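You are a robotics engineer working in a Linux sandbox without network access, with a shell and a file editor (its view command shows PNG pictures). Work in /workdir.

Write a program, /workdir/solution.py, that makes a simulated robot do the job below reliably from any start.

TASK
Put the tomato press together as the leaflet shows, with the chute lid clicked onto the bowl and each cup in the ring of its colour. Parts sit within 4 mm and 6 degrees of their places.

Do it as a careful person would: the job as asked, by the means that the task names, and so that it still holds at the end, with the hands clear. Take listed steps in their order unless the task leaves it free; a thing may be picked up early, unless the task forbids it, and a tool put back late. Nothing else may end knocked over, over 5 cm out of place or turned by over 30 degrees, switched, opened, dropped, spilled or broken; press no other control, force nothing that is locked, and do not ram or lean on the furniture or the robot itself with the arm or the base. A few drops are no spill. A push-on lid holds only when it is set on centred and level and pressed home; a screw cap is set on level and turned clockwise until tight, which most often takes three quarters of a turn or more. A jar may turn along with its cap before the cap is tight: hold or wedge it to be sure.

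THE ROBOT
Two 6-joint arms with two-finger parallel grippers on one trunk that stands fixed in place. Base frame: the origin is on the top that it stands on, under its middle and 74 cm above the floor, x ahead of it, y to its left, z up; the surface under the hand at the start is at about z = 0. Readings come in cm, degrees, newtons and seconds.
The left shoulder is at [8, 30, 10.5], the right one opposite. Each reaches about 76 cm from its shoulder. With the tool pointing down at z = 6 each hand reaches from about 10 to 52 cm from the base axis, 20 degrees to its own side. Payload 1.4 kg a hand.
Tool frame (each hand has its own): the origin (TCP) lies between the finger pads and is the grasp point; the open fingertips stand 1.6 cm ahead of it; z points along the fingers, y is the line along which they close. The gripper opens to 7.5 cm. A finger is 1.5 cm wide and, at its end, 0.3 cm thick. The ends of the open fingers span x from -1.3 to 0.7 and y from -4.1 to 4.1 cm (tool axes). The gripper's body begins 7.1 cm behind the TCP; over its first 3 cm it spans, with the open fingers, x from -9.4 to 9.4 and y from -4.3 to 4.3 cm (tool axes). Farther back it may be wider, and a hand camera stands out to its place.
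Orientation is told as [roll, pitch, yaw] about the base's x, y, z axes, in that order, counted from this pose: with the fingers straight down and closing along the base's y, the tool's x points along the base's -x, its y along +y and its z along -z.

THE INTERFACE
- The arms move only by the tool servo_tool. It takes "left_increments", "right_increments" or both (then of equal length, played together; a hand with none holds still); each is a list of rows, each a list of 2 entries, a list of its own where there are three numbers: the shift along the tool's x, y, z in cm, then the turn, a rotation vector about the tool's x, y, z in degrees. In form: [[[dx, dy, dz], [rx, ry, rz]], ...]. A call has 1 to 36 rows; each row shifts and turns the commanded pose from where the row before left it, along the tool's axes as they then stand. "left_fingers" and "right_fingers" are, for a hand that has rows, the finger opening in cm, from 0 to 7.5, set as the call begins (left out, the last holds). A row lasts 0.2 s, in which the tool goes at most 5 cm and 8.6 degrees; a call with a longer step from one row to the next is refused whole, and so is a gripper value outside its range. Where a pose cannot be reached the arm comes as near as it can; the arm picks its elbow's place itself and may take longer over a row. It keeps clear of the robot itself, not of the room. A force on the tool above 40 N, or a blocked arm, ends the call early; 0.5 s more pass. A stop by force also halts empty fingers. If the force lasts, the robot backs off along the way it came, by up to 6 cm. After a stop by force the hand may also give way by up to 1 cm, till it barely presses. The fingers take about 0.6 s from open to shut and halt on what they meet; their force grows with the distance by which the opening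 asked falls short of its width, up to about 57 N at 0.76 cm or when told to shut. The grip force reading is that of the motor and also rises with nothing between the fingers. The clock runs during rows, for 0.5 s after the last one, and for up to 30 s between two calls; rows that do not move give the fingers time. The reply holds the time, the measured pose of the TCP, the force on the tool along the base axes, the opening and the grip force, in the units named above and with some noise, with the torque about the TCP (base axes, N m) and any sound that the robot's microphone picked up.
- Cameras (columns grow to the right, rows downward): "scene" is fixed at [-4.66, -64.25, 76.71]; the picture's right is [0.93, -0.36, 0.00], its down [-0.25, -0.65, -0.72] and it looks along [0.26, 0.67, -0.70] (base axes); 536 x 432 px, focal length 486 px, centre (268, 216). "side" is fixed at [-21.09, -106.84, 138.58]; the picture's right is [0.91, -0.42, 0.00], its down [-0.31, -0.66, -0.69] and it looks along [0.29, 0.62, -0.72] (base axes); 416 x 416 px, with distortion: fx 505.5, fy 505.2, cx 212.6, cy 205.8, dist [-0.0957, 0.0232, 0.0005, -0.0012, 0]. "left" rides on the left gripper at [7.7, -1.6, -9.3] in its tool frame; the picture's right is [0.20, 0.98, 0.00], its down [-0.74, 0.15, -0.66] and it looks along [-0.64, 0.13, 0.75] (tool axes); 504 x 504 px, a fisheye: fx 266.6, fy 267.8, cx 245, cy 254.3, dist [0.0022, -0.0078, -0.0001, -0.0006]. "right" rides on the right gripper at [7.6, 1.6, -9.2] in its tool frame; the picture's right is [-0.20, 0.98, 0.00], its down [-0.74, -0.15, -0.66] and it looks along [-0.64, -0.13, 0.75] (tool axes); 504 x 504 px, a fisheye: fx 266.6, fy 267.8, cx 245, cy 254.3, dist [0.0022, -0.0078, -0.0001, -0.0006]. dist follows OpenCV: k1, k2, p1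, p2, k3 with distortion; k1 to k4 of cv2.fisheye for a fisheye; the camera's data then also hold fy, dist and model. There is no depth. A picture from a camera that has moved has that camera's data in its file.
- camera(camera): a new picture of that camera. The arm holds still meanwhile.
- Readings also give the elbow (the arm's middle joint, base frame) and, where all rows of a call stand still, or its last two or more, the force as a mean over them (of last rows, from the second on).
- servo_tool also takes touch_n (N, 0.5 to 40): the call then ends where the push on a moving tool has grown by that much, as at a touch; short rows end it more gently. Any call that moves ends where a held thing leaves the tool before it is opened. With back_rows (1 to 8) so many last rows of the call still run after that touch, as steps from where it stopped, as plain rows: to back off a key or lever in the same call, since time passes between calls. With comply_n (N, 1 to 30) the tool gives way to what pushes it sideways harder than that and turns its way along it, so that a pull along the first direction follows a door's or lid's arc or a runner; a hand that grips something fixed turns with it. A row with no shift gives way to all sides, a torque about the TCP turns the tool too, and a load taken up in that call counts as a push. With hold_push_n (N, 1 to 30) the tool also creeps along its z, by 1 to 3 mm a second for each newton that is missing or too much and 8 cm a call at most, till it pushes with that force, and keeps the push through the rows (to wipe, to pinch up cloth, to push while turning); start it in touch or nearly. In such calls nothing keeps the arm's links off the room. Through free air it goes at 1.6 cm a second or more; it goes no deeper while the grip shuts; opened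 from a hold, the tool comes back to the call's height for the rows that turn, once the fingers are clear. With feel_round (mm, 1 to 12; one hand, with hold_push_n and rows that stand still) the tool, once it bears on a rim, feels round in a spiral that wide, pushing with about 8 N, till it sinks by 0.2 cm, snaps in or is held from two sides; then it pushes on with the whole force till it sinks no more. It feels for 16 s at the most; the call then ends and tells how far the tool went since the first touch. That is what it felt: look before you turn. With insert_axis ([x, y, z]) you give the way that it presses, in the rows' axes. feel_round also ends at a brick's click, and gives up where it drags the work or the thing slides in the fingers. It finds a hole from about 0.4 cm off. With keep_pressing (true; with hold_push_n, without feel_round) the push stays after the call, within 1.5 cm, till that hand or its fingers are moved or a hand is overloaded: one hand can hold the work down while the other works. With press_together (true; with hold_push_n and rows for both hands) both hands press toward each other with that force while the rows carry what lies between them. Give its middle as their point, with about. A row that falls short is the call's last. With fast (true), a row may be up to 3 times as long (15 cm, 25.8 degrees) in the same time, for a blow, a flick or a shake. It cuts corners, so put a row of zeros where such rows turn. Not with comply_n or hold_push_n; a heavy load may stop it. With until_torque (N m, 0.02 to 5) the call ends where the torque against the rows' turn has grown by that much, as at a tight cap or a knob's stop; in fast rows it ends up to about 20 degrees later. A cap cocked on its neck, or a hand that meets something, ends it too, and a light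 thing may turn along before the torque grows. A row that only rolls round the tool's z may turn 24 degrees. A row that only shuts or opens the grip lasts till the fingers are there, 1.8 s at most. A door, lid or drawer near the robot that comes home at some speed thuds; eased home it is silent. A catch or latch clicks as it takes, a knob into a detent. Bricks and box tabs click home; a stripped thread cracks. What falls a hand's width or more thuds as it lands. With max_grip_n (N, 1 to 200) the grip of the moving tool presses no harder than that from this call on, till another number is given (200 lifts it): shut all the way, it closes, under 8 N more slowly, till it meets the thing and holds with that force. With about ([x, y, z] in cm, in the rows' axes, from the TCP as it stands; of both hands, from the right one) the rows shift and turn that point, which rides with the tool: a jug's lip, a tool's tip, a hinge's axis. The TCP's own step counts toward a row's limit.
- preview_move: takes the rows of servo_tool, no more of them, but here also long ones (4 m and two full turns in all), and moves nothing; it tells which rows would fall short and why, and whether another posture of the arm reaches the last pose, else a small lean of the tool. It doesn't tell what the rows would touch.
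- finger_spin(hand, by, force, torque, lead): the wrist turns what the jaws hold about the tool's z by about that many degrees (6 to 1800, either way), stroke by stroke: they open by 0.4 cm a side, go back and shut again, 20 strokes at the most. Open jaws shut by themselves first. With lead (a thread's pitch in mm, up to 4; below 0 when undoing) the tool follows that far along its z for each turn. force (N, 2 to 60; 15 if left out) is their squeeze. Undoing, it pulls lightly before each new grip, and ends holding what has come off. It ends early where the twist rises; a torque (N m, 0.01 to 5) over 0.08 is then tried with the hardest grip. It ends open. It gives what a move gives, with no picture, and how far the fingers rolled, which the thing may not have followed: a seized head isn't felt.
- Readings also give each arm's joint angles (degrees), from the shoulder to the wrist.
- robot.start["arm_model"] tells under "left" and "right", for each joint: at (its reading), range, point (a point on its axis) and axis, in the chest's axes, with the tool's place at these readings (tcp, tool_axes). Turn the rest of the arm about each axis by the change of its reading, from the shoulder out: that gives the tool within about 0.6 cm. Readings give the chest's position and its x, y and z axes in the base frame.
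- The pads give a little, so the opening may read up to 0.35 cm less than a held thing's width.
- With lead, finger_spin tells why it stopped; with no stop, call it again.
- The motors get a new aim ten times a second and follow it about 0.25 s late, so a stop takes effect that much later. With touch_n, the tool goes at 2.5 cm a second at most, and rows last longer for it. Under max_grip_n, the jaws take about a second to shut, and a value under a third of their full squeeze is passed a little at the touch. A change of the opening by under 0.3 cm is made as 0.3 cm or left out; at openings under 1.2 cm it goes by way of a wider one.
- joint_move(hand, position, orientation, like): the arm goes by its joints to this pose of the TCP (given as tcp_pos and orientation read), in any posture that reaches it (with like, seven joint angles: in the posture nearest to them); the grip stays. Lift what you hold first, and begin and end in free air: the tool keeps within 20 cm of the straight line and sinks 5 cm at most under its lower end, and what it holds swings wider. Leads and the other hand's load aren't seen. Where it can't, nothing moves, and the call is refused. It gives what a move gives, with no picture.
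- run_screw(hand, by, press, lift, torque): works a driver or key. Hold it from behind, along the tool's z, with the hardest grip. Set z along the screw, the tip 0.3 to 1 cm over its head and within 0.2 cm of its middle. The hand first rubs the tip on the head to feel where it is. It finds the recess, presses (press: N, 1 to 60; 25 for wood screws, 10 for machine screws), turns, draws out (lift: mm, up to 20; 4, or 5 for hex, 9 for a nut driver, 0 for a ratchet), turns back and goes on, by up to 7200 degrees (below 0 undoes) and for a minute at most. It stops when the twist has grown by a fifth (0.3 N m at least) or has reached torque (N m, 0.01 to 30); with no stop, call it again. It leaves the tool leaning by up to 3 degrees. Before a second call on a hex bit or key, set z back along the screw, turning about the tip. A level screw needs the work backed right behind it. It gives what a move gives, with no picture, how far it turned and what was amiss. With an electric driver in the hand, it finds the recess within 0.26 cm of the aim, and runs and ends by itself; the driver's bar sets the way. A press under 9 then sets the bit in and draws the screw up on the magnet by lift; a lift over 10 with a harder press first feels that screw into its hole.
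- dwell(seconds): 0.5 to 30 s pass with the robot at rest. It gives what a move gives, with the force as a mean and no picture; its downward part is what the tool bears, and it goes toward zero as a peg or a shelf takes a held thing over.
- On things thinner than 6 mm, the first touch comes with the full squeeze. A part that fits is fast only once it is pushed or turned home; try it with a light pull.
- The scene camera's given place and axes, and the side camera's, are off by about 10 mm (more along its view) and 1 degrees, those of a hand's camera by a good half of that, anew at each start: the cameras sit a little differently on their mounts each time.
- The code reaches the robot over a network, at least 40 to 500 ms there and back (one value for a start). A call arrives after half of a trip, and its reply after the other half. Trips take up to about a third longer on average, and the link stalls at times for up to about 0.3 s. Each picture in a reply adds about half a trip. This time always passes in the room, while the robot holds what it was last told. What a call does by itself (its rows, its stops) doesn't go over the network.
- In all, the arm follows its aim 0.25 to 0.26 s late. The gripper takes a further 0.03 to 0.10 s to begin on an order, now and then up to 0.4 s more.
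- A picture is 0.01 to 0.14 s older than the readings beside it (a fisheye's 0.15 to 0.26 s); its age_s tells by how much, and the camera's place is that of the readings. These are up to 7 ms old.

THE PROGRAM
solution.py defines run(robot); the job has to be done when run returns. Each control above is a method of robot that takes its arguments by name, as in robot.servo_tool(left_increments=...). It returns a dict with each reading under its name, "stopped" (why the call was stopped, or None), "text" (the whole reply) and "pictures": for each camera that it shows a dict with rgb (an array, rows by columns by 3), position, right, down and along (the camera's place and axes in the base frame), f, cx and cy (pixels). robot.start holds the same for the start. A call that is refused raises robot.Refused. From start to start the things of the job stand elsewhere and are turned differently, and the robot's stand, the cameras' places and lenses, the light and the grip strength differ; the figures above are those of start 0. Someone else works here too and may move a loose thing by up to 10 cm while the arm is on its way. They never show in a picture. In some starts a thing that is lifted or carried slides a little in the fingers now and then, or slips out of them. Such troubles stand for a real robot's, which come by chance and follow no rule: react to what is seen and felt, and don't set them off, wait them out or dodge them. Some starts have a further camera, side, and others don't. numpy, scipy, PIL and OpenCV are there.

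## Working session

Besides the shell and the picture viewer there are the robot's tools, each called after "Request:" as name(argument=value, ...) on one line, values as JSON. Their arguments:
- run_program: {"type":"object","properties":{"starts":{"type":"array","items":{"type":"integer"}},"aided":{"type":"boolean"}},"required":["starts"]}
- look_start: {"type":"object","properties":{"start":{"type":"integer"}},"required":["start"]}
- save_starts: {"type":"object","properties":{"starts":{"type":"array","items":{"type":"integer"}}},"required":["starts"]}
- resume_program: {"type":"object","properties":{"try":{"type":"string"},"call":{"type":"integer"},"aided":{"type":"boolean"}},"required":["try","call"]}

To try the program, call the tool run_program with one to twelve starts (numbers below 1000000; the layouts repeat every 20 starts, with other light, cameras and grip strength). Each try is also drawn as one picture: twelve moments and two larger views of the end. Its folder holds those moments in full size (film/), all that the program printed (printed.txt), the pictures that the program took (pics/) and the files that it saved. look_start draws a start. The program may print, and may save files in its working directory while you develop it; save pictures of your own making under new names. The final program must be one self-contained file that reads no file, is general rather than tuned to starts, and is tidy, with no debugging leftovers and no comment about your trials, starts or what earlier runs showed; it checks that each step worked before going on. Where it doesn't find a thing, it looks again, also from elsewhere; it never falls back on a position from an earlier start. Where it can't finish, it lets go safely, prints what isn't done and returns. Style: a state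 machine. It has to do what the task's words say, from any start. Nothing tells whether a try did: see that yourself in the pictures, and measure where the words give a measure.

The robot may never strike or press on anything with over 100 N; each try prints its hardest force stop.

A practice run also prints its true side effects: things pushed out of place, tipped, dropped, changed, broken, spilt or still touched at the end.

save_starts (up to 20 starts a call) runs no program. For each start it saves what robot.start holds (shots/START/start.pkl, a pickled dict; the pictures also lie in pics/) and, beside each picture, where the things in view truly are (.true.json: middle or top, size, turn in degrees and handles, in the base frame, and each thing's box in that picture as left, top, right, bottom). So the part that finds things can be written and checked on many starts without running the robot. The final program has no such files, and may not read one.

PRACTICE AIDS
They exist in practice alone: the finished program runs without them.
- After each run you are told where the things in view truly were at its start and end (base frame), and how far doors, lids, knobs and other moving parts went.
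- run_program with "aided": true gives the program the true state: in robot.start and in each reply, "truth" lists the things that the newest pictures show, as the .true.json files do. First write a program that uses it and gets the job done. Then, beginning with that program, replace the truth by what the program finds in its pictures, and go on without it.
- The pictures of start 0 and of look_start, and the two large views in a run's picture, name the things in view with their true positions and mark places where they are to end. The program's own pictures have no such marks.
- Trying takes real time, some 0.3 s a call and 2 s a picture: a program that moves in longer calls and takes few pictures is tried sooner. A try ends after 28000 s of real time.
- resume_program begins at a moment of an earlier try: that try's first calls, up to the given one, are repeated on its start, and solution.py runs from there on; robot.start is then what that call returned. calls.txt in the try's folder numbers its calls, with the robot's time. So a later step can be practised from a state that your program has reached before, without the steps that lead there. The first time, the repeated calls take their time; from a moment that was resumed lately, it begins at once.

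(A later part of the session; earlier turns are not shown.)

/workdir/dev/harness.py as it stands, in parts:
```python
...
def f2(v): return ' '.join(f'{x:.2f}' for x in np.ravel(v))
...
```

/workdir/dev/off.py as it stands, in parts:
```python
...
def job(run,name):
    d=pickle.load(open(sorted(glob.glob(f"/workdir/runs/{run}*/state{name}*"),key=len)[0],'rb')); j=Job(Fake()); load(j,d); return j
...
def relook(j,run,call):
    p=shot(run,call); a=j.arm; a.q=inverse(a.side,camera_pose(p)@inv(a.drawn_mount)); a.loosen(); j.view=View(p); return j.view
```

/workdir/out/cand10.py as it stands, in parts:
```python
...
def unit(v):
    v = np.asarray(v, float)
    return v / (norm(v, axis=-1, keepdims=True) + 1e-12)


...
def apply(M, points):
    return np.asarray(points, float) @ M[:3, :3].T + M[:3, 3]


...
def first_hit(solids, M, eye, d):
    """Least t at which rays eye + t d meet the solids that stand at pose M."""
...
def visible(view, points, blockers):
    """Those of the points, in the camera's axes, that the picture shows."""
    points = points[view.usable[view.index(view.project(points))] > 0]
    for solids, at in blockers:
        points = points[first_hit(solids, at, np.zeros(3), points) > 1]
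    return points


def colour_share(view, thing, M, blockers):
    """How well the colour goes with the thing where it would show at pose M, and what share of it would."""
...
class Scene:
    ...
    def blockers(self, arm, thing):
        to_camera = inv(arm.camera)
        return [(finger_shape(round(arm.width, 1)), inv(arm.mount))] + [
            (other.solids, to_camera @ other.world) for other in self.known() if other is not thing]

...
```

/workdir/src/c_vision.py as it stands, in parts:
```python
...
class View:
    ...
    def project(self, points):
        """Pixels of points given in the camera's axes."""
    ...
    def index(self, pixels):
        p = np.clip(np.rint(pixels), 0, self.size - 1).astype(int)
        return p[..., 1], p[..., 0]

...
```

View /workdir/out/b.png

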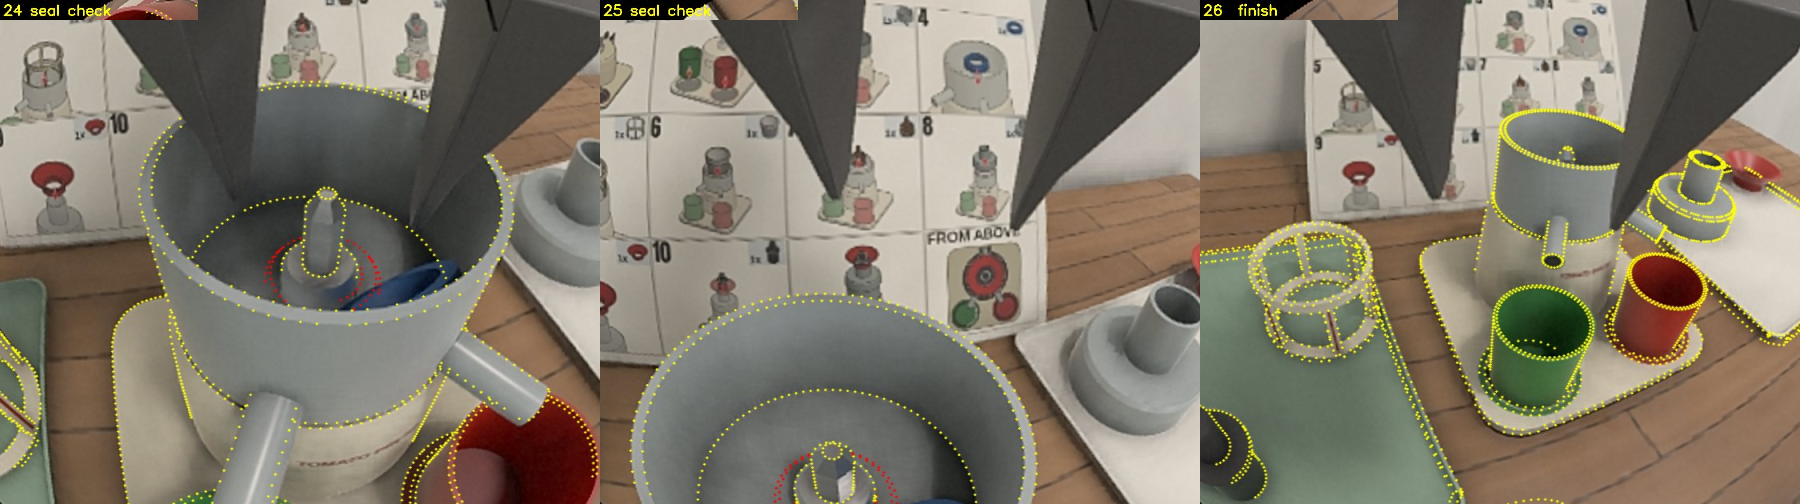

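View /workdir/out/a.png

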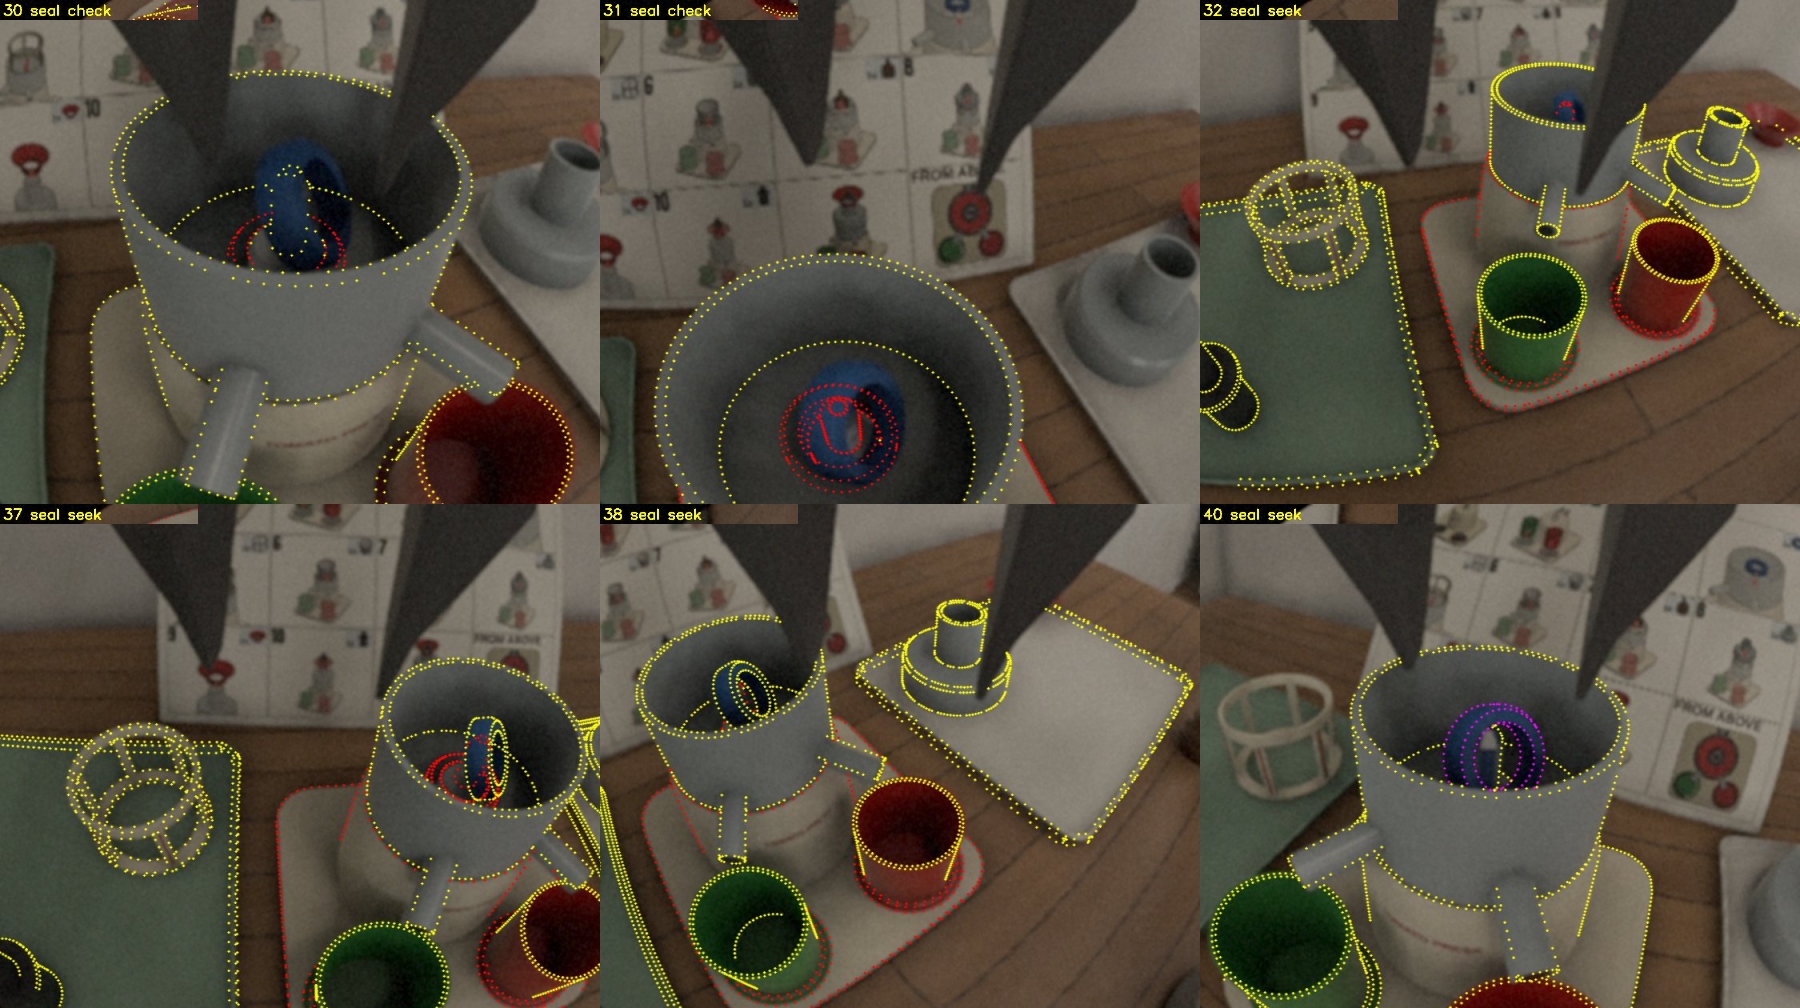

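```bash
cd /workdir && cat src/g_scene.py src/d_parts.py
```

```text
# ---------------------------------------------------------------- finding and following the things

#        name: shape, order, colour (mean and spread of brightness, red over green, yellow over blue)
LOOKS = {
    "green cup": (cup_shape, 0, ((3.8, -0.6, 0.28), (0.5, 0.2, 0.12))),
    "red cup": (cup_shape, 0, ((3.7, 1.2, 0.72), (0.6, 0.35, 0.25))),
    "base": (base_shape, 1, ((4.75, 0.03, 0.13), (0.4, 0.04, 0.04))),
    "bowl": (bowl_shape, 1, ((4.4, -0.07, -0.035), (0.3, 0.04, 0.04))),
    "funnel": (funnel_shape, 0, ((4.1, 0.95, 0.57), (0.4, 0.27, 0.18))),
    "lid": (lid_shape, 0, ((4.7, -0.045, -0.025), (0.3, 0.04, 0.04))),
    "sieve": (sieve_shape, 0, ((4.25, -0.04, 0.01), (0.45, 0.06, 0.05))),
    "cage": (cage_shape, 6, ((4.75, 0.03, 0.13), (0.35, 0.05, 0.04))),
    "pusher": (pusher_shape, 0, ((3.5, -0.03, -0.01), (0.3, 0.07, 0.05))),
    "auger": (auger_shape, 2, ((3.85, 0.31, 0.45), (0.35, 0.08, 0.16))),
    "seal": (seal_shape, 0, ((3.8, -0.47, -0.67), (0.65, 0.16, 0.2))),
    "green tray": (tray_shape, 2, ((4.4, -0.18, 0.045), (0.3, 0.04, 0.04))),
    "white tray": (tray_shape, 2, ((4.9, 0.04, 0.06), (0.35, 0.04, 0.04))),
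}
TABLE = np.stack(np.meshgrid(np.arange(-4, 60, 0.6), np.arange(-85, 85, 0.6)), -1).reshape(-1, 2)
MAST = [Lathe([(0, 0), (5.2, 0), (5.2, 5), (0, 5)], drawn=False),
        Lathe([(0, 0), (3, 0), (3, 90), (0, 90)], pose(rot_y(-12), (0, 0, 4)), drawn=False)]
STANDING = sigmas(0.7, 0.7, 0.2, 0.15, 0.15, 5)
FALLEN = sigmas(0.7, 0.7, 0.6, 7, 7, 7)
NUDGED = sigmas(1.2, 1.2, 0.05, 0.1, 0.1, 8)
SLID = sigmas(0.5, 0.5, 0.6, 7, 7, 7)
GOOD_FIT, FAIR_FIT, NO_FIT, LEAST_EDGES = 0.6, 0.5, 0.3, 14
GOOD_COLOUR, FAINT_COLOUR = 0.55, 0.3


def visible(view, points, blockers):
    """Those of the points, in the camera's axes, that the picture shows."""
    points = points[view.usable[view.index(view.project(points))] > 0]
    for solids, at in blockers:
        points = points[first_hit(solids, at, np.zeros(3), points) > 1]
    return points


def colour_share(view, thing, M, blockers):
    """How well the colour goes with the thing where it would show at pose M, and what share of it would."""
    step = len(thing.points) // 200 + 1
    points, normals = apply(M, thing.points[::step]), thing.normals[::step] @ M[:3, :3].T
    points = (points + 0.05 * normals)[(unit(-points) * normals).sum(1) > 0.2]
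    points = points[first_hit(thing.shape, M, np.zeros(3), points) > 1]
    shown = visible(view, points, blockers)
    likeness = view.likeness(thing.colour)[view.index(view.project(shown))]
    return likeness.sum() / max(len(shown), 1), len(shown) / max(len(points), 1)


def tumbled(view, camera, thing):
    """Poses, each with its spread, in which a flat ring may lie at the largest patches of its colour."""
    mask = view.likeness(thing.colour) > 0.4
    patches = cv2.connectedComponents(cv2.dilate(mask.astype(np.uint8), np.ones((9, 9))))[1] * mask
    sizes = np.bincount(patches[mask], minlength=1)
    for label in np.argsort(-sizes)[:min((sizes > 80).sum(), 2)]:
        rays = view.rays(cv2.convexHull(np.argwhere(patches == label)[:, ::-1])[:, 0]) @ camera[:3, :3].T
        apart = cdist(rays, rays)
        ray = unit(rays[list(np.unravel_index(apart.argmax(), apart.shape))].sum(0))
        far = min(2 * thing.radius / apart.max(), (camera[2, 3] - thing.middle[2]) / max(-ray[2], 0.01))
        spread = sigmas(0.3, 0.3, 0.3, 11, 11, 11) + np.pad(np.outer(ray, ray) * (0.06 * far) ** 2, (0, 3))
        for tilt in range(0, 181, 30):
            for bearing in np.linspace(0, 360, int(10 * math.sin(math.radians(tilt))) + 1, endpoint=False):
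                R = rot_z(bearing) @ rot_y(tilt)
                yield pose(R, camera[:3, 3] + far * ray - R @ thing.middle), thing.about_middle(spread, R)


class Hunt:
    """A search of the whole table, in one picture, for a thing that stands upright on it."""

    def __init__(self, view, camera, thing, blockers):
        self.view, self.thing, self.eye, self.to_camera = view, thing, camera[:3, 3], inv(camera)
        self.rng, self.outlines = np.random.default_rng(0), {}
        self.free = view.usable.copy()
        for solid in blockers[0][0]:
            corners = view.project(apply(blockers[0][1], solid.points))
            cv2.fillConvexPoly(self.free, cv2.convexHull(corners.astype(np.int32)), 0)
        self.likeness = view.likeness(thing.colour) * self.free

    def bearing(self, places):
        return np.degrees(np.arctan2(self.eye[1] - places[:, 1], self.eye[0] - places[:, 0]))

    def pixels(self, places, points):
        """Where these points of the thing would show, for each of its places (x, y, turn)."""
        M = spin(2, places[:, 2])
        M[:, :2, 3], M[:, 2, 3] = places[:, :2], self.thing.stands_at
        M = (self.to_camera @ M).astype(np.float32)
        return self.view.project(points.astype(np.float32) @ M[:, :3, :3].swapaxes(1, 2) + M[:, None, :3, 3])

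    def colour(self, places, count):
        points = self.thing.points[np.linspace(0, len(self.thing.points) - 1, count).astype(int)]
        at = self.view.index(self.pixels(places, points))
        return self.likeness[at].sum(1) / np.maximum(self.free[at].sum(1), 0.5 * count)

    def outline(self, far, bearing):
        """Edge points, and points just beyond them, as they show from that far and that side."""
        if (far, bearing) not in self.outlines:
            eye = rot_z(bearing) @ [far, 0, self.eye[2]]
            p, t, n, there, _ = all_edges(self.thing.shape, eye)
            k = np.flatnonzero(there)
            k = k[::len(k) // 250 + 1]
            k = k[first_hit(self.thing.shape, np.eye(4), eye, p[k] + 0.04 * n[k] - eye) > 1]
            k = k[np.linspace(0, len(k) - 1, 70).astype(int)]
            self.outlines[far, bearing] = np.stack([p[k], p[k] + 0.05 * t[k]])
        return self.outlines[far, bearing]

    def edges(self, places, level):
        far = 8 * np.rint(norm(places[:, :2] - self.eye[:2], axis=1) / 8) + 0.1
        bearing = 30 * np.rint((self.bearing(places) - places[:, 2]) % (360 / (self.thing.order or 360)) / 30)
        keys, which = np.unique(np.c_[far, bearing], axis=0, return_inverse=True)
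        value = np.zeros(len(places))
        for k, key in enumerate(keys):
            at, beyond = (self.pixels(places[which == k], p) for p in self.outline(*key))
            index = self.view.index(at)
            seen = self.view.edge_maps()[level][(bin_of((beyond - at)[..., ::-1] * [-1, 1]), *index)]
            value[which == k] = (seen * self.free[index]).sum(1) / np.maximum(self.free[index].sum(1), 45)
        return value * BLURS[level]

    def turned(self, places):
        """The places with their turns brought into one period; a round thing faces the eye."""
        order, bearing = self.thing.order, self.bearing(places)
        places[:, 2] = bearing - ((bearing - places[:, 2]) % (360 / order) if order else 0)
        return places

    def best_places(self, allowed, count):
        places = self.turned(np.c_[allowed, self.rng.uniform(0, 360, len(allowed))])
        places = np.repeat(places[self.colour(places, 12) > 0.25], 8 if self.thing.order == 1 else 1, 0)
        places[:, 2] = self.rng.uniform(0, 360, len(places))
        places = self.turned(places[self.rng.permutation(len(places))[:4000]])
        lever = np.array([1, 1, math.radians(self.thing.radius) if self.thing.order else 0])
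        for level, step in ((0, 0.1 * self.thing.radius), (0, 0.05 * self.thing.radius), (1, 0.2), (1, 0)):
            if not len(places):
                return []
            value = self.edges(places, level) + 0.5 * self.colour(places, 40)
            order, kept = np.argsort(-value)[:500], []
            while len(order) and len(kept) < (24 if step > 0.2 else 8 if step else count):
                kept.append(places[order[0]])
                order = order[norm((places[order] - kept[-1]) * lever, axis=1) > max(2 * step, 1.0)]
            places = np.array(kept)
            if step:
                more = np.repeat(places, 50, 0) + self.rng.normal(size=(50 * len(kept), 3)) * step / (lever + 1e-9)
                places = self.turned(np.r_[places, more])
        return [pose(rot_z(a), (x, y, self.thing.stands_at)) for x, y, a in places]


class Scene:
    """All that the hands' cameras have told of the things."""

    def __init__(self, belief):
        self.belief = belief
        self.things = {name: Thing(name, shape(), colour, order) for name, (shape, order, colour) in LOOKS.items()}
        self.base, self.red_side = self.things["base"], 0.0

    def known(self):
        return [thing for thing in self.things.values() if thing.pose is not None]

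    def put(self, thing, holder, world, spread):
        """The thing now rides with this holder, at that pose within that covariance."""
        thing.holder, thing.pose = holder, world if holder is None else inv(holder.world) @ world
        thing.solids, thing.astray = thing.shape, False
        self.belief.reset(thing, spread)

    def loose(self, thing):
        """Whether it stands free on the table or in a ring, so that someone may move it."""
        return thing.name not in TRAYS and (thing.holder is None or thing.holder is self.base and thing.pose[2, 3] < 2)

    def carries(self, arm):
        return any(thing.holder is arm for thing in self.known())

    def astray(self):
        return [thing for thing in self.things.values() if thing.astray and self.loose(thing)]

    def doubt(self, thing, spread):
        self.belief.fade(self.belief.rows[thing], 1.0, spread)

    def blockers(self, arm, thing):
        to_camera = inv(arm.camera)
        return [(finger_shape(round(arm.width, 1)), inv(arm.mount))] + [
            (other.solids, to_camera @ other.world) for other in self.known() if other is not thing]

    @staticmethod
    def sight(arm, world):
        """A pose in the camera's axes, and the terms of the error that the arm adds to it."""
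        M = inv(arm.camera) @ world
        return M, [(member, -J) for member, J in arm.terms(world)] + arm.mount_terms(M)

    def colour_shows(self, arm, view, thing, M, least=GOOD_COLOUR):
        return colour_share(view, thing, M, self.blockers(arm, thing))[0] > least

    def fit_fingers(self, arm, view):
        M = inv(arm.mount)
        terms = arm.mount_terms(M)
        fit = locate(view, finger_shape(round(arm.width, 2)), M, self.belief.spread(terms), tries=5)
        if fit.score > GOOD_FIT:
            self.belief.learn(terms, M, fit)

    def follow(self, arm, view, thing, unsure=False):
        """Fits a known thing to a picture: True if it is there, False if not, None if the picture can't tell.

        If unsure, the thing may have moved a little since it was last seen."""
        (M, terms), blockers = self.sight(arm, thing.world), self.blockers(arm, thing)
        terms += thing.terms(thing.world)
        spread = self.belief.spread(terms) + FIT_FLOOR
        turns = (-24, -16, -8, 8, 16, 24) if thing.features and spread[5, 5] > 7 ** 2 else ()
        fit = locate(view, thing.solids, M, spread, blockers, turns=turns)
        if unsure and fit.score < 0.7:
            doubt = SLID if thing.holder else thing.about_middle(NUDGED, thing.world[:3, :3])
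            doubt = doubt + SLID * (thing.holder is None and tilt_of(thing.world) > 4)
            moved = locate(view, thing.solids, M, spread + doubt, blockers, tries=5)
            if moved.score > max(fit.score + 0.08, FAIR_FIT) and moved.count > LEAST_EDGES:
                self.doubt(thing, doubt)
                fit = moved
        depth = np.r_[unit(inv(M)[:3, 3]), 0, 0, 0] * (0 if thing.solids is thing.shape else 0.3)
        return self.accept(arm, view, thing, fit, thing.floor + np.outer(depth, depth))

    def accept(self, arm, view, thing, fit, floor):
        """Takes a fit in if it is good enough; edges alone aren't, for a thing that is astray."""
        if fit.count < LEAST_EDGES:
            return None
        if fit.score < FAIR_FIT or thing.astray and not self.colour_shows(arm, view, thing, fit.pose):
            thing.astray |= fit.count > 2 * LEAST_EDGES and (fit.score < NO_FIT or thing is self.base)
            return False
        thing.astray = False
        M, terms = self.sight(arm, thing.world)
        self.belief.learn(terms + thing.terms(thing.world), M, fit, floor)
        if thing is self.base:
            self.read_rings(arm, view)
        else:
            self.find_turn(arm, view, thing)
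        return True

    def guesses(self, arm, view, thing, within, fallen):
        """Poses that a thing may have, each with its spread, its head start, and the turns to be tried as well."""
        if thing.flat and (fallen or thing.pose is not None):
            return [(world, spread, 0, ()) for world, spread in tumbled(view, arm.camera, thing)]
        places = self.open_places(thing, 0.5 if fallen else 0.8)
        if within < np.inf:
            places = places[norm(places - thing.world[:2, 3], axis=1) < within]
        standing = STANDING * (1 if thing.small else np.diag([1, 1, 0.01, 1, 1, 1]))
        upright = Hunt(view, arm.camera, thing, self.blockers(arm, thing)).best_places(places, 3)
        guesses = [(world, standing, 0.04, ()) for world in upright]
        if fallen and thing.small:
            guesses += [(world, thing.about_middle(FALLEN, world[:3, :3]), 0, ()) for world in upright]
            for tilt in thing.lying_tilts():
                rest = thing.resting(rot_y(tilt))
                lying = Thing(thing.name, transformed(thing.shape, rest), thing.colour, 1)
                turns = np.arange(0, 360 / thing.order, 15)[1:] if thing.features else ()
                for world in Hunt(view, arm.camera, lying, self.blockers(arm, thing)).best_places(places, 2):
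                    guesses.append((world @ rest, thing.about_middle(FALLEN, rest[:3, :3]), 0, turns))
        return guesses

    def find(self, arm, view, thing, within=np.inf, fallen=False):
        """Looks for a thing all over the table, or that near its last place; tells whether it was found.

        One that may have fallen is also sought aslant, and on its side."""
        best, stands = (0, None), (thing.pose, thing.holder)
        for world, spread, bonus, turns in self.guesses(arm, view, thing, within, fallen):
            thing.pose, thing.holder = world, None
            (M, terms), blockers = self.sight(arm, world), self.blockers(arm, thing)
            fit = locate(view, thing.shape, M, self.belief.spread(terms) + spread, blockers,
                         swarm=600 if bonus or thing.flat else 2500, turns=turns)
            colour, share = colour_share(view, thing, fit.pose, blockers)
            enough = (fit.score - NO_FIT) * fit.count > (9 if share > 0.6 or thing.flat and fallen else 55)
            if enough and fit.score > GOOD_FIT and colour > GOOD_COLOUR:
                best = max(best, (fit.score + 0.3 * colour + bonus, (fit, world, spread)), key=lambda pair: pair[0])
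        thing.pose, thing.holder = stands
        if best[1] is None:
            return False
        fit, world, spread = best[1]
        self.put(thing, None, world, spread)
        thing.turn_proof = 0
        return self.accept(arm, view, thing, fit, thing.floor + sigmas(0, 0, 0, 0, 0, 5))

    def open_places(self, thing, apart):
        """The places on the table that are apart from the other things by this share of both feet."""
        places = TABLE[norm(TABLE, axis=1) > 4 + thing.foot]
        for other in self.known():
            if other is not thing and other.holder is None and (other.name in TRAYS) == (thing.name in TRAYS):
                away = norm(places - apply(other.pose, other.middle)[:2], axis=1)
                places = places[away > apart * (thing.foot + other.foot)]
        return places

    def find_turn(self, arm, view, thing):
        """Tries every turn of a nearly round thing about its axis, unless an earlier picture has settled it."""
        if not thing.features or thing.turn_proof > 6 or thing.holder is not None:
            return
        M = inv(arm.camera) @ thing.world
        blockers = self.blockers(arm, thing) + [(thing.body, M)]
        turns, merits = np.arange(0, 360 / thing.order, 3), []
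        for turn in turns:
            o = Outline(view, thing.features, M @ pose(rot_z(turn)), blockers)
            merits.append((view.agreement(o.pixels, o.normals, 1.5) - 0.35) @ o.weight if len(o.ids) else 0)
        merits, best = np.array(merits), turns[np.argmax(merits)]
        proof = merits.max() - merits[np.abs(wrap((turns - best) * thing.order)) > 25].max()
        if proof > thing.turn_proof:
            thing.turn_proof = proof
            self.belief.turn(thing, wrap(best * thing.order) / thing.order, 3)

    def read_rings(self, arm, view):
        """Gathers on which side of the base the red ring lies: it is the redder one."""
        circle = Lathe.revolve([[3.7, 0.05]], np.linspace(0, 2 * np.pi, 40))
        for side in (-1, 1):
            points = apply(inv(arm.camera) @ self.base.world, circle + RING * [side, 1, 1])
            points = visible(view, points, self.blockers(arm, None))
            self.red_side += side * view.tints[view.index(view.project(points))][:, 1].sum()
# ---------------------------------------------------------------- the things of the job
# Each has its origin in the middle of its foot. The base has its own on the shaft's axis, y toward the posts.

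RING = np.array([5.77, -9.43, 1.26])
TRAYS = ("green tray", "white tray")
CAGE_WALL = Lathe([(4.58, 0), (4.97, 0), (4.97, 6.38), (4.58, 6.38)])


def base_shape():
    housing = [(0, 1.26), (6.49, 1.26), (5.92, 8.86), (5.55, 9.9), (1.38, 9.9), (1.38, 11.5), (1.18, 11.72),
               (0.63, 11.72), (0.63, 14.34), (0.27, 15.0), (0, 15.0)]
    solids = [Lathe(housing, soft=(2, 5, 6)),
              prism([(x, y - 3.0) for x, y in rounded(10.55, 11.05, 3.14, 4)], (0.45, 1.26))]
    for s in (-1, 1):
        solids += [disc(r, pose(None, RING * [s, 1, 1])) for r in (3.9, 3.49, 3.23)]
        solids.append(box((0.74 * s, 1.69 * s), (5.93, 7.59), (9.92, 11.68)))
    return solids + [box((-1.7, 1.7), (5.5, 7.6), (1.26, 9.9), drawn=False)]


def cup_shape():
    return [Lathe([(0, 0), (2.88, 0), (3.03, 0.15), (3.36, 7.0), (3.16, 7.0), (2.86, 0.33), (0, 0.33)], soft=(1, 2))]


def bowl_shape():
    wall = [(1.46, 0), (5.27, 0), (5.5, 0.23), (5.5, 6.2), (5.15, 6.2), (5.15, 0.5), (1.46, 0.5)]
    spouts = [Lathe([(0, 0), (0.66, 0), (0.66, 3.73), (0, 3.73)],
                    pose(rot_z(a)) @ pose(rot_y(100.3), (5.4, 0, 1.75)), soft=(1,)) for a in (-122, -58)]
    return [Lathe(wall, soft=(1, 2)), *spouts, box((-0.55, 0.55), (5.45, 7.2), (0.2, 1.5))]


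def seal_shape():
    return [Lathe([(1.55, 0), (2.22, 0), (2.2, 0.8), (1.99, 1.15), (1.45, 1.15), (1.45, 0.3)], soft=(2, 5))]


def cage_shape():
    rings = [Lathe([(4.58, 5.56), (4.97, 5.56), (4.97, 6.38), (4.58, 6.38)]),
             Lathe([(3.97, 0), (5.07, 0), (5.07, 0.47), (3.97, 0.47)])]
    return rings + [box((4.56, 4.89), (-0.38, 0.38), (0.47, 5.56), pose(rot_z(a))) for a in range(0, 360, 60)]


def sieve_shape():
    return [Lathe([(2.47, 0), (3.08, 0), (3.08, 0.42), (3.41, 0.42), (4.38, 6.65), (4.43, 6.65), (4.43, 7.6),
                   (4.01, 7.6), (4.01, 6.65), (3.08, 0.43), (2.47, 0.43)], soft=(4, 5))]


def auger_shape():
    core = [(0, 0), (2.55, 0), (2.55, 2.89), (1.68, 4.62), (0.76, 4.99), (0.76, 7.27), (0.63, 7.4), (0, 7.4)]
    flights = [Rib(helix([(2.57, 0.46), (2.57, 3.16), (2.01, 4.22)], a, a + 468), 0.285) for a in (0, 180)]
    return [Lathe(core, soft=(2, 5)), *flights]


def lid_shape():
    return [Lathe([(5.53, 0), (5.8, 0), (5.78, 3.03), (5.46, 3.45), (2.43, 3.45), (2.43, 8.5), (2.03, 8.5),
                   (2.03, 3.1), (5.53, 2.8)], hard=(2, 3))]


def funnel_shape():
    return [Lathe([(2.55, 0), (2.85, 0), (2.85, 1.33), (5.38, 3.6), (4.98, 3.6), (2.81, 1.58), (2.12, 1.58),
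                   (2.12, 1.28), (2.55, 1.28)])]


def pusher_shape():
    return [Lathe([(0, 0), (1.62, 0), (1.92, 0.3), (1.92, 4.59), (2.53, 4.59), (2.53, 4.99), (1.28, 4.99),
                   (1.28, 7.66), (1.04, 7.9), (0, 7.9)], soft=(1, 2, 7, 8))]


def tray_shape():
    outer, inner = rounded(15.5, 15.0, 1.6, 1), rounded(15.05, 14.55, 1.3, 1)
    rim = [prism([outer[k - 1], outer[k], inner[k], inner[k - 1]], (0.2, 1.2)) for k in range(len(outer))]
    return rim + [box((-14.6, 14.6), (-14.1, 14.1), (0, 0.3), drawn=False)]


@functools.lru_cache(64)
def finger_shape(width):
    """The gripper in tool axes at this opening; only the fingers' long edges and tips are drawn."""
    solids = [box((-9, 0.1), (-4.6, 4.6), (-20, -6.3), drawn=False)]
    for s in (-1, 1):
        tip, kink, knee = ([(x, s * (width / 2 + y), z) for x in xs for y in ys] for xs, ys, z in FINGER)
        for piece in (Hull(tip + kink), Hull(kink + knee)):
            piece.keep_edges((np.abs(piece.tangents[:, 2]) > 0.1) | (piece.points[:, 2] > 1))
            solids.append(piece)
        solids.append(box((-6, 0.7), (s * (width / 2 + 0.2), s * (width / 2 + 2.3)), (-7.5, -4.86), drawn=False))
    return solids


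FINGER = (((0.48, -0.74), (0, 0.25), 1.6), ((0.65, -3.12), (0.07, 0.64), -1.25), ((0.7, -6.0), (0.23, 2.09), -4.85))
```

```bash
cd /workdir && cat src/f_belief.py dev/off.py dev/t47.py; sed -n 1,200p src/e_kin.py | grep -n "def gripper_balls" -A22
```

```text
# ---------------------------------------------------------------- what is known of the arms and the things

FIT_FLOOR = sigmas(0.03, 0.03, 0.03, 0.15, 0.15, 0.15)
SLACK = sigmas(0.09, 0.09, 0.1, 0.25, 0.3, 0.25)
SQUASHED = np.diag([0.91, 1.045, 1, 1])
JOINTS, SAG, ROOT, FLANGE, PLAY, MOUNT = (slice(a, a + 6) for a in range(0, 36, 6))
ARM_SPREAD = np.r_[[1.0, 1.0, 1.2, 2.0, 2.0, 1.5], [1e-4, 0.02, 0.03, 0.08, 0.1, 1e-4], [0.6, 0.6, 0.3, 0.5, 0.5, 0.3],
                   [0.25, 0.25, 0.25, 0.8, 0.8, 0.8], np.sqrt(np.diag(SLACK)), [0.4, 0.4, 0.9, 0.5, 0.5, 0.5]]


class Belief:
    """A Kalman filter over small corrections to its members, each of which takes its own in by correct()."""

    def __init__(self):
        self.cov, self.rows = np.zeros((0, 0)), {}

    def reset(self, member, spread):
        """From now on the member is known within this covariance, whatever is known of the others."""
        if member not in self.rows:
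            self.rows[member] = len(self.cov) + np.arange(len(spread))
            self.cov = np.pad(self.cov, (0, len(spread)))
        self.fade(self.rows[member], 0.0, spread)

    def fade(self, rows, kept, added):
        self.cov[rows] *= kept
        self.cov[:, rows] *= kept
        self.cov[np.ix_(rows, rows)] += added

    def turn(self, thing, angle, doubt):
        """Turns a thing about its axis; its turn is then known within doubt."""
        rows, J = self.rows[thing], np.kron(np.eye(2), rot_z(-angle))
        thing.pose = thing.pose @ pose(rot_z(angle))
        self.cov[rows] = J @ self.cov[rows]
        self.cov[:, rows] = self.cov[:, rows] @ J.T
        self.fade(rows[5:], 0.0, doubt ** 2)

    def matrix(self, terms):
        H = np.zeros((6, len(self.cov)))
        for member, part in terms:
            H[:, self.rows[member]] += part
        return H

    def spread(self, terms):
        """The covariance of a sum of the members' corrections, each times its matrix."""
        H = self.matrix(terms)
        return H @ self.cov @ H.T + 1e-6 * np.eye(6)

    def learn(self, terms, expected, fit, floor=FIT_FLOOR):
        """Takes in a fit of a pose that was expected elsewhere, and whose nudge the terms make up."""
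        H = self.matrix(terms)
        shared = self.cov @ H.T
        gain = shared @ inv(np.eye(6) + fit.info @ (H @ shared + floor))
        correction = gain @ (fit.info @ gap(expected, fit.pose) + fit.pull)
        self.cov -= gain @ fit.info @ shared.T
        self.cov = (self.cov + self.cov.T) / 2
        for member, rows in self.rows.items():
            member.correct(correction[rows])


class ArmModel:
    """Where a tool and its camera truly are at given readings of the joints."""

    def __init__(self, name, belief):
        self.name, self.side, self.belief = name, SIDES[name], belief
        self.errors = np.zeros(len(ARM_SPREAD))
        belief.reset(self, sigmas(*ARM_SPREAD))
        s = self.side
        along = unit([-0.643, 0.1335 * s, 0.7542])
        right = unit(np.cross([-0.7385, 0.153 * s, -0.6565], along))
        self.drawn_mount = pose(np.array([right, np.cross(along, right), along]).T, (7.72, -1.58 * s, -9.3))
        self.root = shift(6, 30 * s, 0)
        self.q, self.width, self.seen_at = np.zeros(6), 7.5, np.zeros(6)

    def correct(self, change):
        self.errors += change

    def true_tool(self, q):
        e = self.errors
        tool = forward(self.side, q + e[JOINTS] + e[SAG] * weight_pull(self.side, q))
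        return nudge(nudge(self.root, e[ROOT]) @ inv(self.root) @ tool, e[FLANGE] + e[PLAY])

    def posture_for(self, tool):
        """The readings at which the tool truly has this pose."""
        q = inverse(self.side, tool)
        for _ in range(3):
            q = inverse(self.side, forward(self.side, q) @ inv(self.true_tool(q)) @ tool)
        return q

    @property
    def world(self):
        return self.true_tool(self.q)

    @property
    def mount(self):
        return nudge(self.drawn_mount, self.errors[MOUNT])

    @property
    def camera(self):
        return self.world @ self.mount

    def terms(self, M):
        """How the errors of the model move a pose M that rides with the tool."""
        J, pull, tool = jacobian(self.side, self.q), weight_pull(self.side, self.q), self.world
        moves = np.c_[J, J * pull, carried(self.root, tool), np.eye(6), np.eye(6), np.zeros((6, 6))]
        return [(self, carried(tool, M) @ moves)]

    def mount_terms(self, M):
        """How the error of the camera's mount moves what is seen at pose M in its axes."""
        return [(self, np.c_[np.zeros((6, 30)), -carried(np.eye(4), M)])]

    def loosen(self):
        """Forgets as much of the joints' play as they may have changed it by since the last picture."""
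        kept = 0.85 * math.exp(-norm(self.q - self.seen_at) / 40)
        self.errors[PLAY] *= kept
        self.belief.fade(self.belief.rows[self][PLAY], kept, (1 - kept ** 2) * SLACK)
        self.seen_at = self.q


class Thing:
    """A thing of the job. Its pose is told in the axes of its holder: the table (None), the base or an arm.

    order is the number of turns about its axis that leave it looking the same, or 0 if it is round.
    bulk is what the arms keep clear of. It is astray while the pictures show that it isn't at its pose."""

    def __init__(self, name, solids, colour, order=0):
        self.name, self.shape, self.solids, self.colour, self.order = name, solids, solids, colour, order
        self.pose, self.holder, self.astray = None, None, False
        self.bulk = [s for s in solids if s.drawn or name not in TRAYS] + [CAGE_WALL] * (name == "cage")
        self.points, self.normals = skin_of(solids, 1.2)
        self.radius = np.hypot(*self.points[:, :2].T).max()
        self.height = self.points[:, 2].max()
        self.foot = np.abs(self.points[:, :2]).max(0).min()
        self.middle = (self.points.min(0) + self.points.max(0)) / 2
        self.small = self.radius < 12
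        self.flat = bool(self.small and self.height < 2)
        self.body = [s for s in solids if isinstance(s, Lathe) and not s.frame[:3, 3].any()]
        self.features = [s for s in solids if s not in self.body and self.small]
        self.turn_proof = 0
        self.stands_at = 0.3 if self.small else 0
        self.floor = FIT_FLOOR * (100 if self.height < 2 and not self.small else 1)

    def correct(self, change):
        if self.pose is not None:
            self.pose = nudge(self.pose, change)

    def squash(self, direction):
        """A soft ring now shows narrower along a direction in its axes, and longer across it."""
        turn = pose(rot_z(heading(direction)))
        self.solids = transformed(self.shape, turn @ SQUASHED @ turn.T)

    def lying_tilts(self):
        """The tilts at which it can lie on its side."""
        points = skin_of([s for s in self.shape if s in self.body or isinstance(s, Rib)], 0.3)[0]
        profile = np.c_[np.hypot(*points[:, :2].T), points[:, 2]]
        hull = ConvexHull(profile.round(1))
        sides = zip(hull.equations, profile[hull.simplices])
        return [heading((-z, r)) for (r, z, _), (a, b) in sides if r > 0.5 and norm(a - b) > 2]

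    def safe_lean(self):
        """A tilt from which it falls back onto its foot."""
        return min(0.6 * heading((self.middle[2], self.points[self.points[:, 2] < 0.1, 0].max())), 25)

    def resting(self, R):
        """Its pose when it rests at this orientation, with its middle over the origin."""
        return pose(R, -np.r_[R[:2] @ self.middle, (self.points @ R[2]).min()])

    def stood_up(self):
        """The pose in which it would stand on the table, right under its present place."""
        world = self.world
        return pose(turn_onto(world[:3, 2], UP) @ world[:3, :3], (*world[:2, 3], self.stands_at))

    def about_middle(self, spread, R):
        """A covariance told about its middle in level axes, as that of a nudge when it has orientation R."""
        J = carried(pose(R.T, self.middle), np.eye(4))
        return J @ spread @ J.T

    @property
    def world(self):
        return self.pose if self.holder is None else self.holder.world @ self.pose

    def terms(self, M):
        """How the errors of this thing and of its holder move a pose M that rides with it."""
        return [(self, carried(self.world, M))] + ([] if self.holder is None else self.holder.terms(M))
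# offline: load a dumped state
import os,sys; os.makedirs('/tmp/off',exist_ok=True); _cwd=os.getcwd(); os.chdir('/tmp/off')
exec(open('/workdir/dev/harness.py').read()); os.chdir(_cwd)
class Fake:
    def __init__(s): s.start=start(0)
def job(run,name):
    d=pickle.load(open(sorted(glob.glob(f"/workdir/runs/{run}*/state{name}*"),key=len)[0],'rb')); j=Job(Fake()); load(j,d); return j
def pic(run,n):
    f=glob.glob(f'/workdir/runs/{run}*/pics/{n:03d}_*.png')[0]; d=json.load(open(f[:-4]+'.json')); d['rgb']=cv2.imread(f)[:,:,::-1]; return d
def shot(run,call):
    d=min(glob.glob(f"/workdir/runs/{run}*"),key=len); cams=[int(l.split()[0]) for l in open(d+'/calls.txt') if 'camera' in l]
    fs=[f for f in sorted(glob.glob(d+'/pics/*.png')) if not os.path.basename(f).startswith('000')]
    f=fs[len(fs)-len(cams)+cams.index(call)]; p=json.load(open(f[:-4]+'.json')); p['rgb']=cv2.imread(f)[:,:,::-1]; return p
def relook(j,run,call):
    p=shot(run,call); a=j.arm; a.q=inverse(a.side,camera_pose(p)@inv(a.drawn_mount)); a.loosen(); j.view=View(p); return j.view
from off import *
import builtins,sys
print=lambda *a,**k:None
for run in sys.argv[1:]:
  st=[re.match(r'choose #(\d+) seal',l) for l in open(f'/workdir/runs/{run}/log.txt')]; st=[m[1] for m in st if m][0]
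  j=job(run,f'{int(st):03d}_choose'); t=j.part; todo=list(j.todo)
  for a in j.arms.values(): a.q=j.parked(a)
  B=j.scene.base.world; builtins.print(run,B[:2,3].round(0))
  place=free_places(j.scene,t,1)[0]
  for az in range(0,360,40):
    out=[]
    for flip in (0,180):
        R=rot_z(az)@rot_y(24+flip); c=B[:3,3]*[1,1,0]+rot_z(az)@[2.95,0,11.7]
        j.scene.put(t,None,pose(R,c-R@t.middle),STANDING); t0=time.time()
        p=j.cheapest(j.step.offer(j.scene.base,MEETINGS[0]) if flip else j.step.set_aside(j.scene.base,place))
        out.append(f'{p.arm.name[0]} lip {p.hold.lip[0]} askew {p.hold.askew} t {p.choice[2]} cost {p.cost:.0f}' if p else '-')
    builtins.print('  az',az,out,f'{time.time()-t0:.0f}s',flush=True)
77:def gripper_balls(side, width):
78-    """Balls (x, y, z, radius) in tool axes that stand for the fingers, the gripper's body and its camera."""
79-    levels = np.array([[(x, width / 2 + y, z) for x in np.linspace(*xs, 3) for y in ys] for xs, ys, z in FINGER])
80-    finger = np.concatenate([np.linspace(levels[0], levels[1], 7)[:-1], np.linspace(levels[1], levels[2], 8),
81-                             [levels[2] + [0, 0.2, -1.5]]]).reshape(-1, 3)
82-    fingers = np.c_[np.r_[finger, finger * [1, -1, 1]], np.zeros(2 * len(finger))]
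83-    body = [(x, y, -8.2, 1.7) for x in (-7.7, -4.4, -1.2) for y in (-3, 0, 3)]
84-    body += [(-9.1, y, z, 0.4) for y in (-4, -2, 0, 2, 4) for z in (-6.9, -9.7)]
85-    motor = [(-4.4, 0, z, 3.5) for z in (-11.5, -15)]
86-    camera = [(7.7, -1.6 * side, -9.6, 2.3), (5, -side, -11, 1.6), (2, -side / 2, -12, 1.6)]
87-    return np.r_[fingers, body, motor, camera]
88-
89-
90-LINK_BALLS = {1: [(0, 0, z, 4.2) for z in (0, 7, 14, 21, 26.4)],
91-              2: [(x, 0, 6, 4.2) for x in (5, 11.5, 18, 24.5)],
92-              4: [(0, 0, 0, 4.4), (0, 0, 4, 4.4)]}
93-
94-
95-def placed(M, balls):
96-    """The balls for each of the poses M."""
97-    balls = np.asarray(balls, float)
98-    centres = balls[:, :3] @ M[..., :3, :3].swapaxes(-1, -2) + M[..., None, :3, 3]
99-    return np.concatenate([centres, np.broadcast_to(balls[:, 3:], centres.shape[:-1] + (1,))], -1)
```

```bash
cd /workdir && sed -n 1,75p src/c_vision.py; cat > dev/t48.py <<'E'
from off import *
import builtins
print=lambda *a,**k:None
j=job('033_start65','135_seek')
for call in (133,135,137,139,141,143,145,147,149):
    v=relook(j,'033_start65',call); a=j.arm; out=[]
    for n in ('base','bowl','cage','lid','green cup'):
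        t=j.scene.things[n]; M=inv(a.camera)@t.world; b=j.scene.blockers(a,t)
        c,s=colour_share(v,t,M,b)
        step = len(t.points) // 200 + 1
        P, N = apply(M, t.points[::step]), t.normals[::step] @ M[:3, :3].T
        P = (P + 0.05 * N)[(unit(-P) * N).sum(1) > 0.2]; P = P[first_hit(t.shape, M, np.zeros(3), P) > 1]; P=visible(v,P,b)
        out.append(f'{n} {c:.2f}/{s:.2f} '+(f2(np.median(v.tints[v.index(v.project(P))],0)) if len(P) else ''))
    builtins.print(call,' | '.join(out))
E
cd dev && OMP_NUM_THREADS=1 python t48.py
```

```text
# ---------------------------------------------------------------- pictures and model fitting

BINS = 8
BLURS = (4.0, 2.0, 1.0)
EDGE_FLOOR = 0.012
PIXEL_NOISE = 1.0
GRIPPER_PATCH = np.s_[430:480, 200:290]


class View:
    """A picture of a hand's camera with its fisheye lens, its tints and its edge maps."""

    def __init__(self, picture):
        self.lens = picture
        self.rgb = np.ascontiguousarray(picture["rgb"])
        self.size = np.array(self.rgb.shape[1::-1])
        self.usable = np.zeros(self.rgb.shape[:2], np.uint8)
        self.usable[3:-3, 3:-3] = 1
        y, x = np.indices(self.usable.shape)
        self.usable[np.hypot(x - picture["cx"], y - picture["cy"]) > 274] = 0
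        self.smooth = cv2.GaussianBlur(self.rgb.astype(np.float32), (0, 0), 0.8)
        logs = np.log(self.smooth + 25)
        r, g, b = cv2.split(logs)
        features = cv2.merge([(r + g + b) / 3, (r - g) * 0.9, ((r + g) / 2 - b) * 0.9])
        self.gx = cv2.Scharr(features, cv2.CV_32F, 1, 0) / 32
        self.gy = cv2.Scharr(features, cv2.CV_32F, 0, 1) / 32
        self.maps = None
        r, g, b = cv2.split(np.log(self.smooth + 8))
        self.tints = cv2.merge([(r + g + b) / 3, r - g, (r + g) / 2 - b])
        self.tints[..., 1:] -= np.median(self.tints[GRIPPER_PATCH], (0, 1))[1:]

    def likeness(self, colour):
        """For each pixel, how well (0 to 1) it goes with a colour: the mean and the spread of three tints."""
        off = (((self.tints - np.float32(colour[0])) / np.float32(colour[1])) ** 2).sum(2)
        return self.usable / (1 + (off / 5) ** 2)

    def project(self, points):
        """Pixels of points given in the camera's axes."""
        lens = self.lens
        x, y, z = np.moveaxis(points, -1, 0)
        r = np.sqrt(x * x + y * y) + 1e-9
        t = np.arctan2(r, z)
        k, t2 = [float(v) for v in lens["dist"]], np.minimum(t * t, 2.0)
        s = t * (1 + t2 * (k[0] + t2 * (k[1] + t2 * (k[2] + t2 * k[3])))) / r
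        return np.stack([lens["cx"] + lens["f"] * x * s, lens["cy"] + lens["fy"] * y * s], -1) - 0.5

    def rays(self, pixels):
        """About the directions, in the camera's axes, in which these pixels look."""
        angles = (pixels + 0.5 - [self.lens["cx"], self.lens["cy"]]) / [self.lens["f"], self.lens["fy"]]
        t = norm(angles, axis=1, keepdims=True)
        return np.c_[angles * np.sinc(t / np.pi), np.cos(t)]

    def index(self, pixels):
        p = np.clip(np.rint(pixels), 0, self.size - 1).astype(int)
        return p[..., 1], p[..., 0]

    def edge_maps(self):
        """For each blur and each direction, how much of an edge lies across it at each pixel."""
        if self.maps is None:
            xx, xy, yy = (self.gx ** 2).sum(2), (self.gx * self.gy).sum(2), (self.gy ** 2).sum(2)
            self.maps = np.zeros((len(BLURS), BINS) + xx.shape, np.float32)
            for k in range(BINS):
                c, s = math.cos(np.pi * k / BINS), math.sin(np.pi * k / BINS)
                across = np.maximum(c * c * xx + 2 * c * s * xy + s * s * yy, 0)
                e = np.maximum(across - 3 * (xx + yy - across), 0)
                e = e / (e + (1.5 * EDGE_FLOOR) ** 2) * self.usable
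                wide = cv2.GaussianBlur(e, (0, 0), 7)
                for level, blur in enumerate(BLURS):
                    self.maps[level, k] = cv2.GaussianBlur(e, (0, 0), blur) - 0.6 * wide
        return self.maps

    def edges_across(self, pixels, normals, width):
        """Offsets and strengths (0 to 1) of the edges that lie across each normal."""
        k = np.arange(-width - 1, width + 1.1, 0.5)
        side = normals[:, ::-1] * [-1, 1]
133 base 0.31/0.44 3.90 0.04 0.17 | bowl 0.55/0.84 4.09 -0.05 -0.04 | cage 0.57/0.67 4.17 0.03 0.15 | lid 0.65/1.00 4.24 -0.05 -0.03 | green cup 0.57/0.30 3.05 -0.88 0.33
135 base 0.32/0.06 4.02 -0.02 -0.11 | bowl 0.41/0.83 3.60 -0.06 -0.04 | cage 0.50/0.34 4.07 0.03 0.15 | lid 0.60/1.00 4.21 -0.06 -0.03 | green cup 0.00/0.00 
137 base 0.42/0.44 4.05 0.04 0.17 | bowl 0.74/0.78 4.18 -0.06 -0.04 | cage 0.72/1.00 4.30 0.03 0.14 | lid 0.66/1.00 4.24 -0.05 -0.03 | green cup 0.65/0.89 3.23 -0.56 0.31
139 base 0.40/0.46 4.00 0.03 0.17 | bowl 0.60/0.78 4.15 -0.07 -0.04 | cage 0.65/1.00 4.27 0.02 0.14 | lid 0.62/1.00 4.23 -0.06 -0.02 | green cup 0.62/0.86 3.17 -0.58 0.31
141 base 0.43/0.47 4.08 0.03 0.18 | bowl 0.71/0.81 4.12 -0.06 -0.04 | cage 0.73/0.75 4.35 0.03 0.14 | lid 0.61/1.00 4.23 -0.05 -0.03 | green cup 0.63/0.92 3.14 -0.57 0.30
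143 base 0.53/0.22 4.08 0.04 0.18 | bowl 0.39/0.05 3.87 -0.03 0.03 | cage 0.79/1.00 4.36 0.02 0.14 | lid 0.00/0.00  | green cup 0.72/0.23 3.27 -0.52 0.32
145 base 0.56/0.14 4.05 0.05 0.17 | bowl 0.27/0.04 3.90 -0.03 0.05 | cage 0.79/1.00 4.39 0.02 0.14 | lid 0.00/0.00  | green cup 0.00/0.00 
147 base 0.34/0.61 3.82 0.02 0.16 | bowl 0.55/0.96 3.92 -0.07 -0.05 | cage 0.68/1.00 4.22 0.02 0.13 | lid 0.60/0.94 4.19 -0.06 -0.03 | green cup 0.48/0.69 2.72 -0.68 0.25
149 base 0.33/0.48 3.86 0.03 0.18 | bowl 0.63/0.85 4.01 -0.07 -0.04 | cage 0.63/0.54 4.30 0.04 0.15 | lid 0.61/0.91 4.23 -0.05 -0.02 | green cup 0.56/0.81 2.97 -0.72 0.31
```

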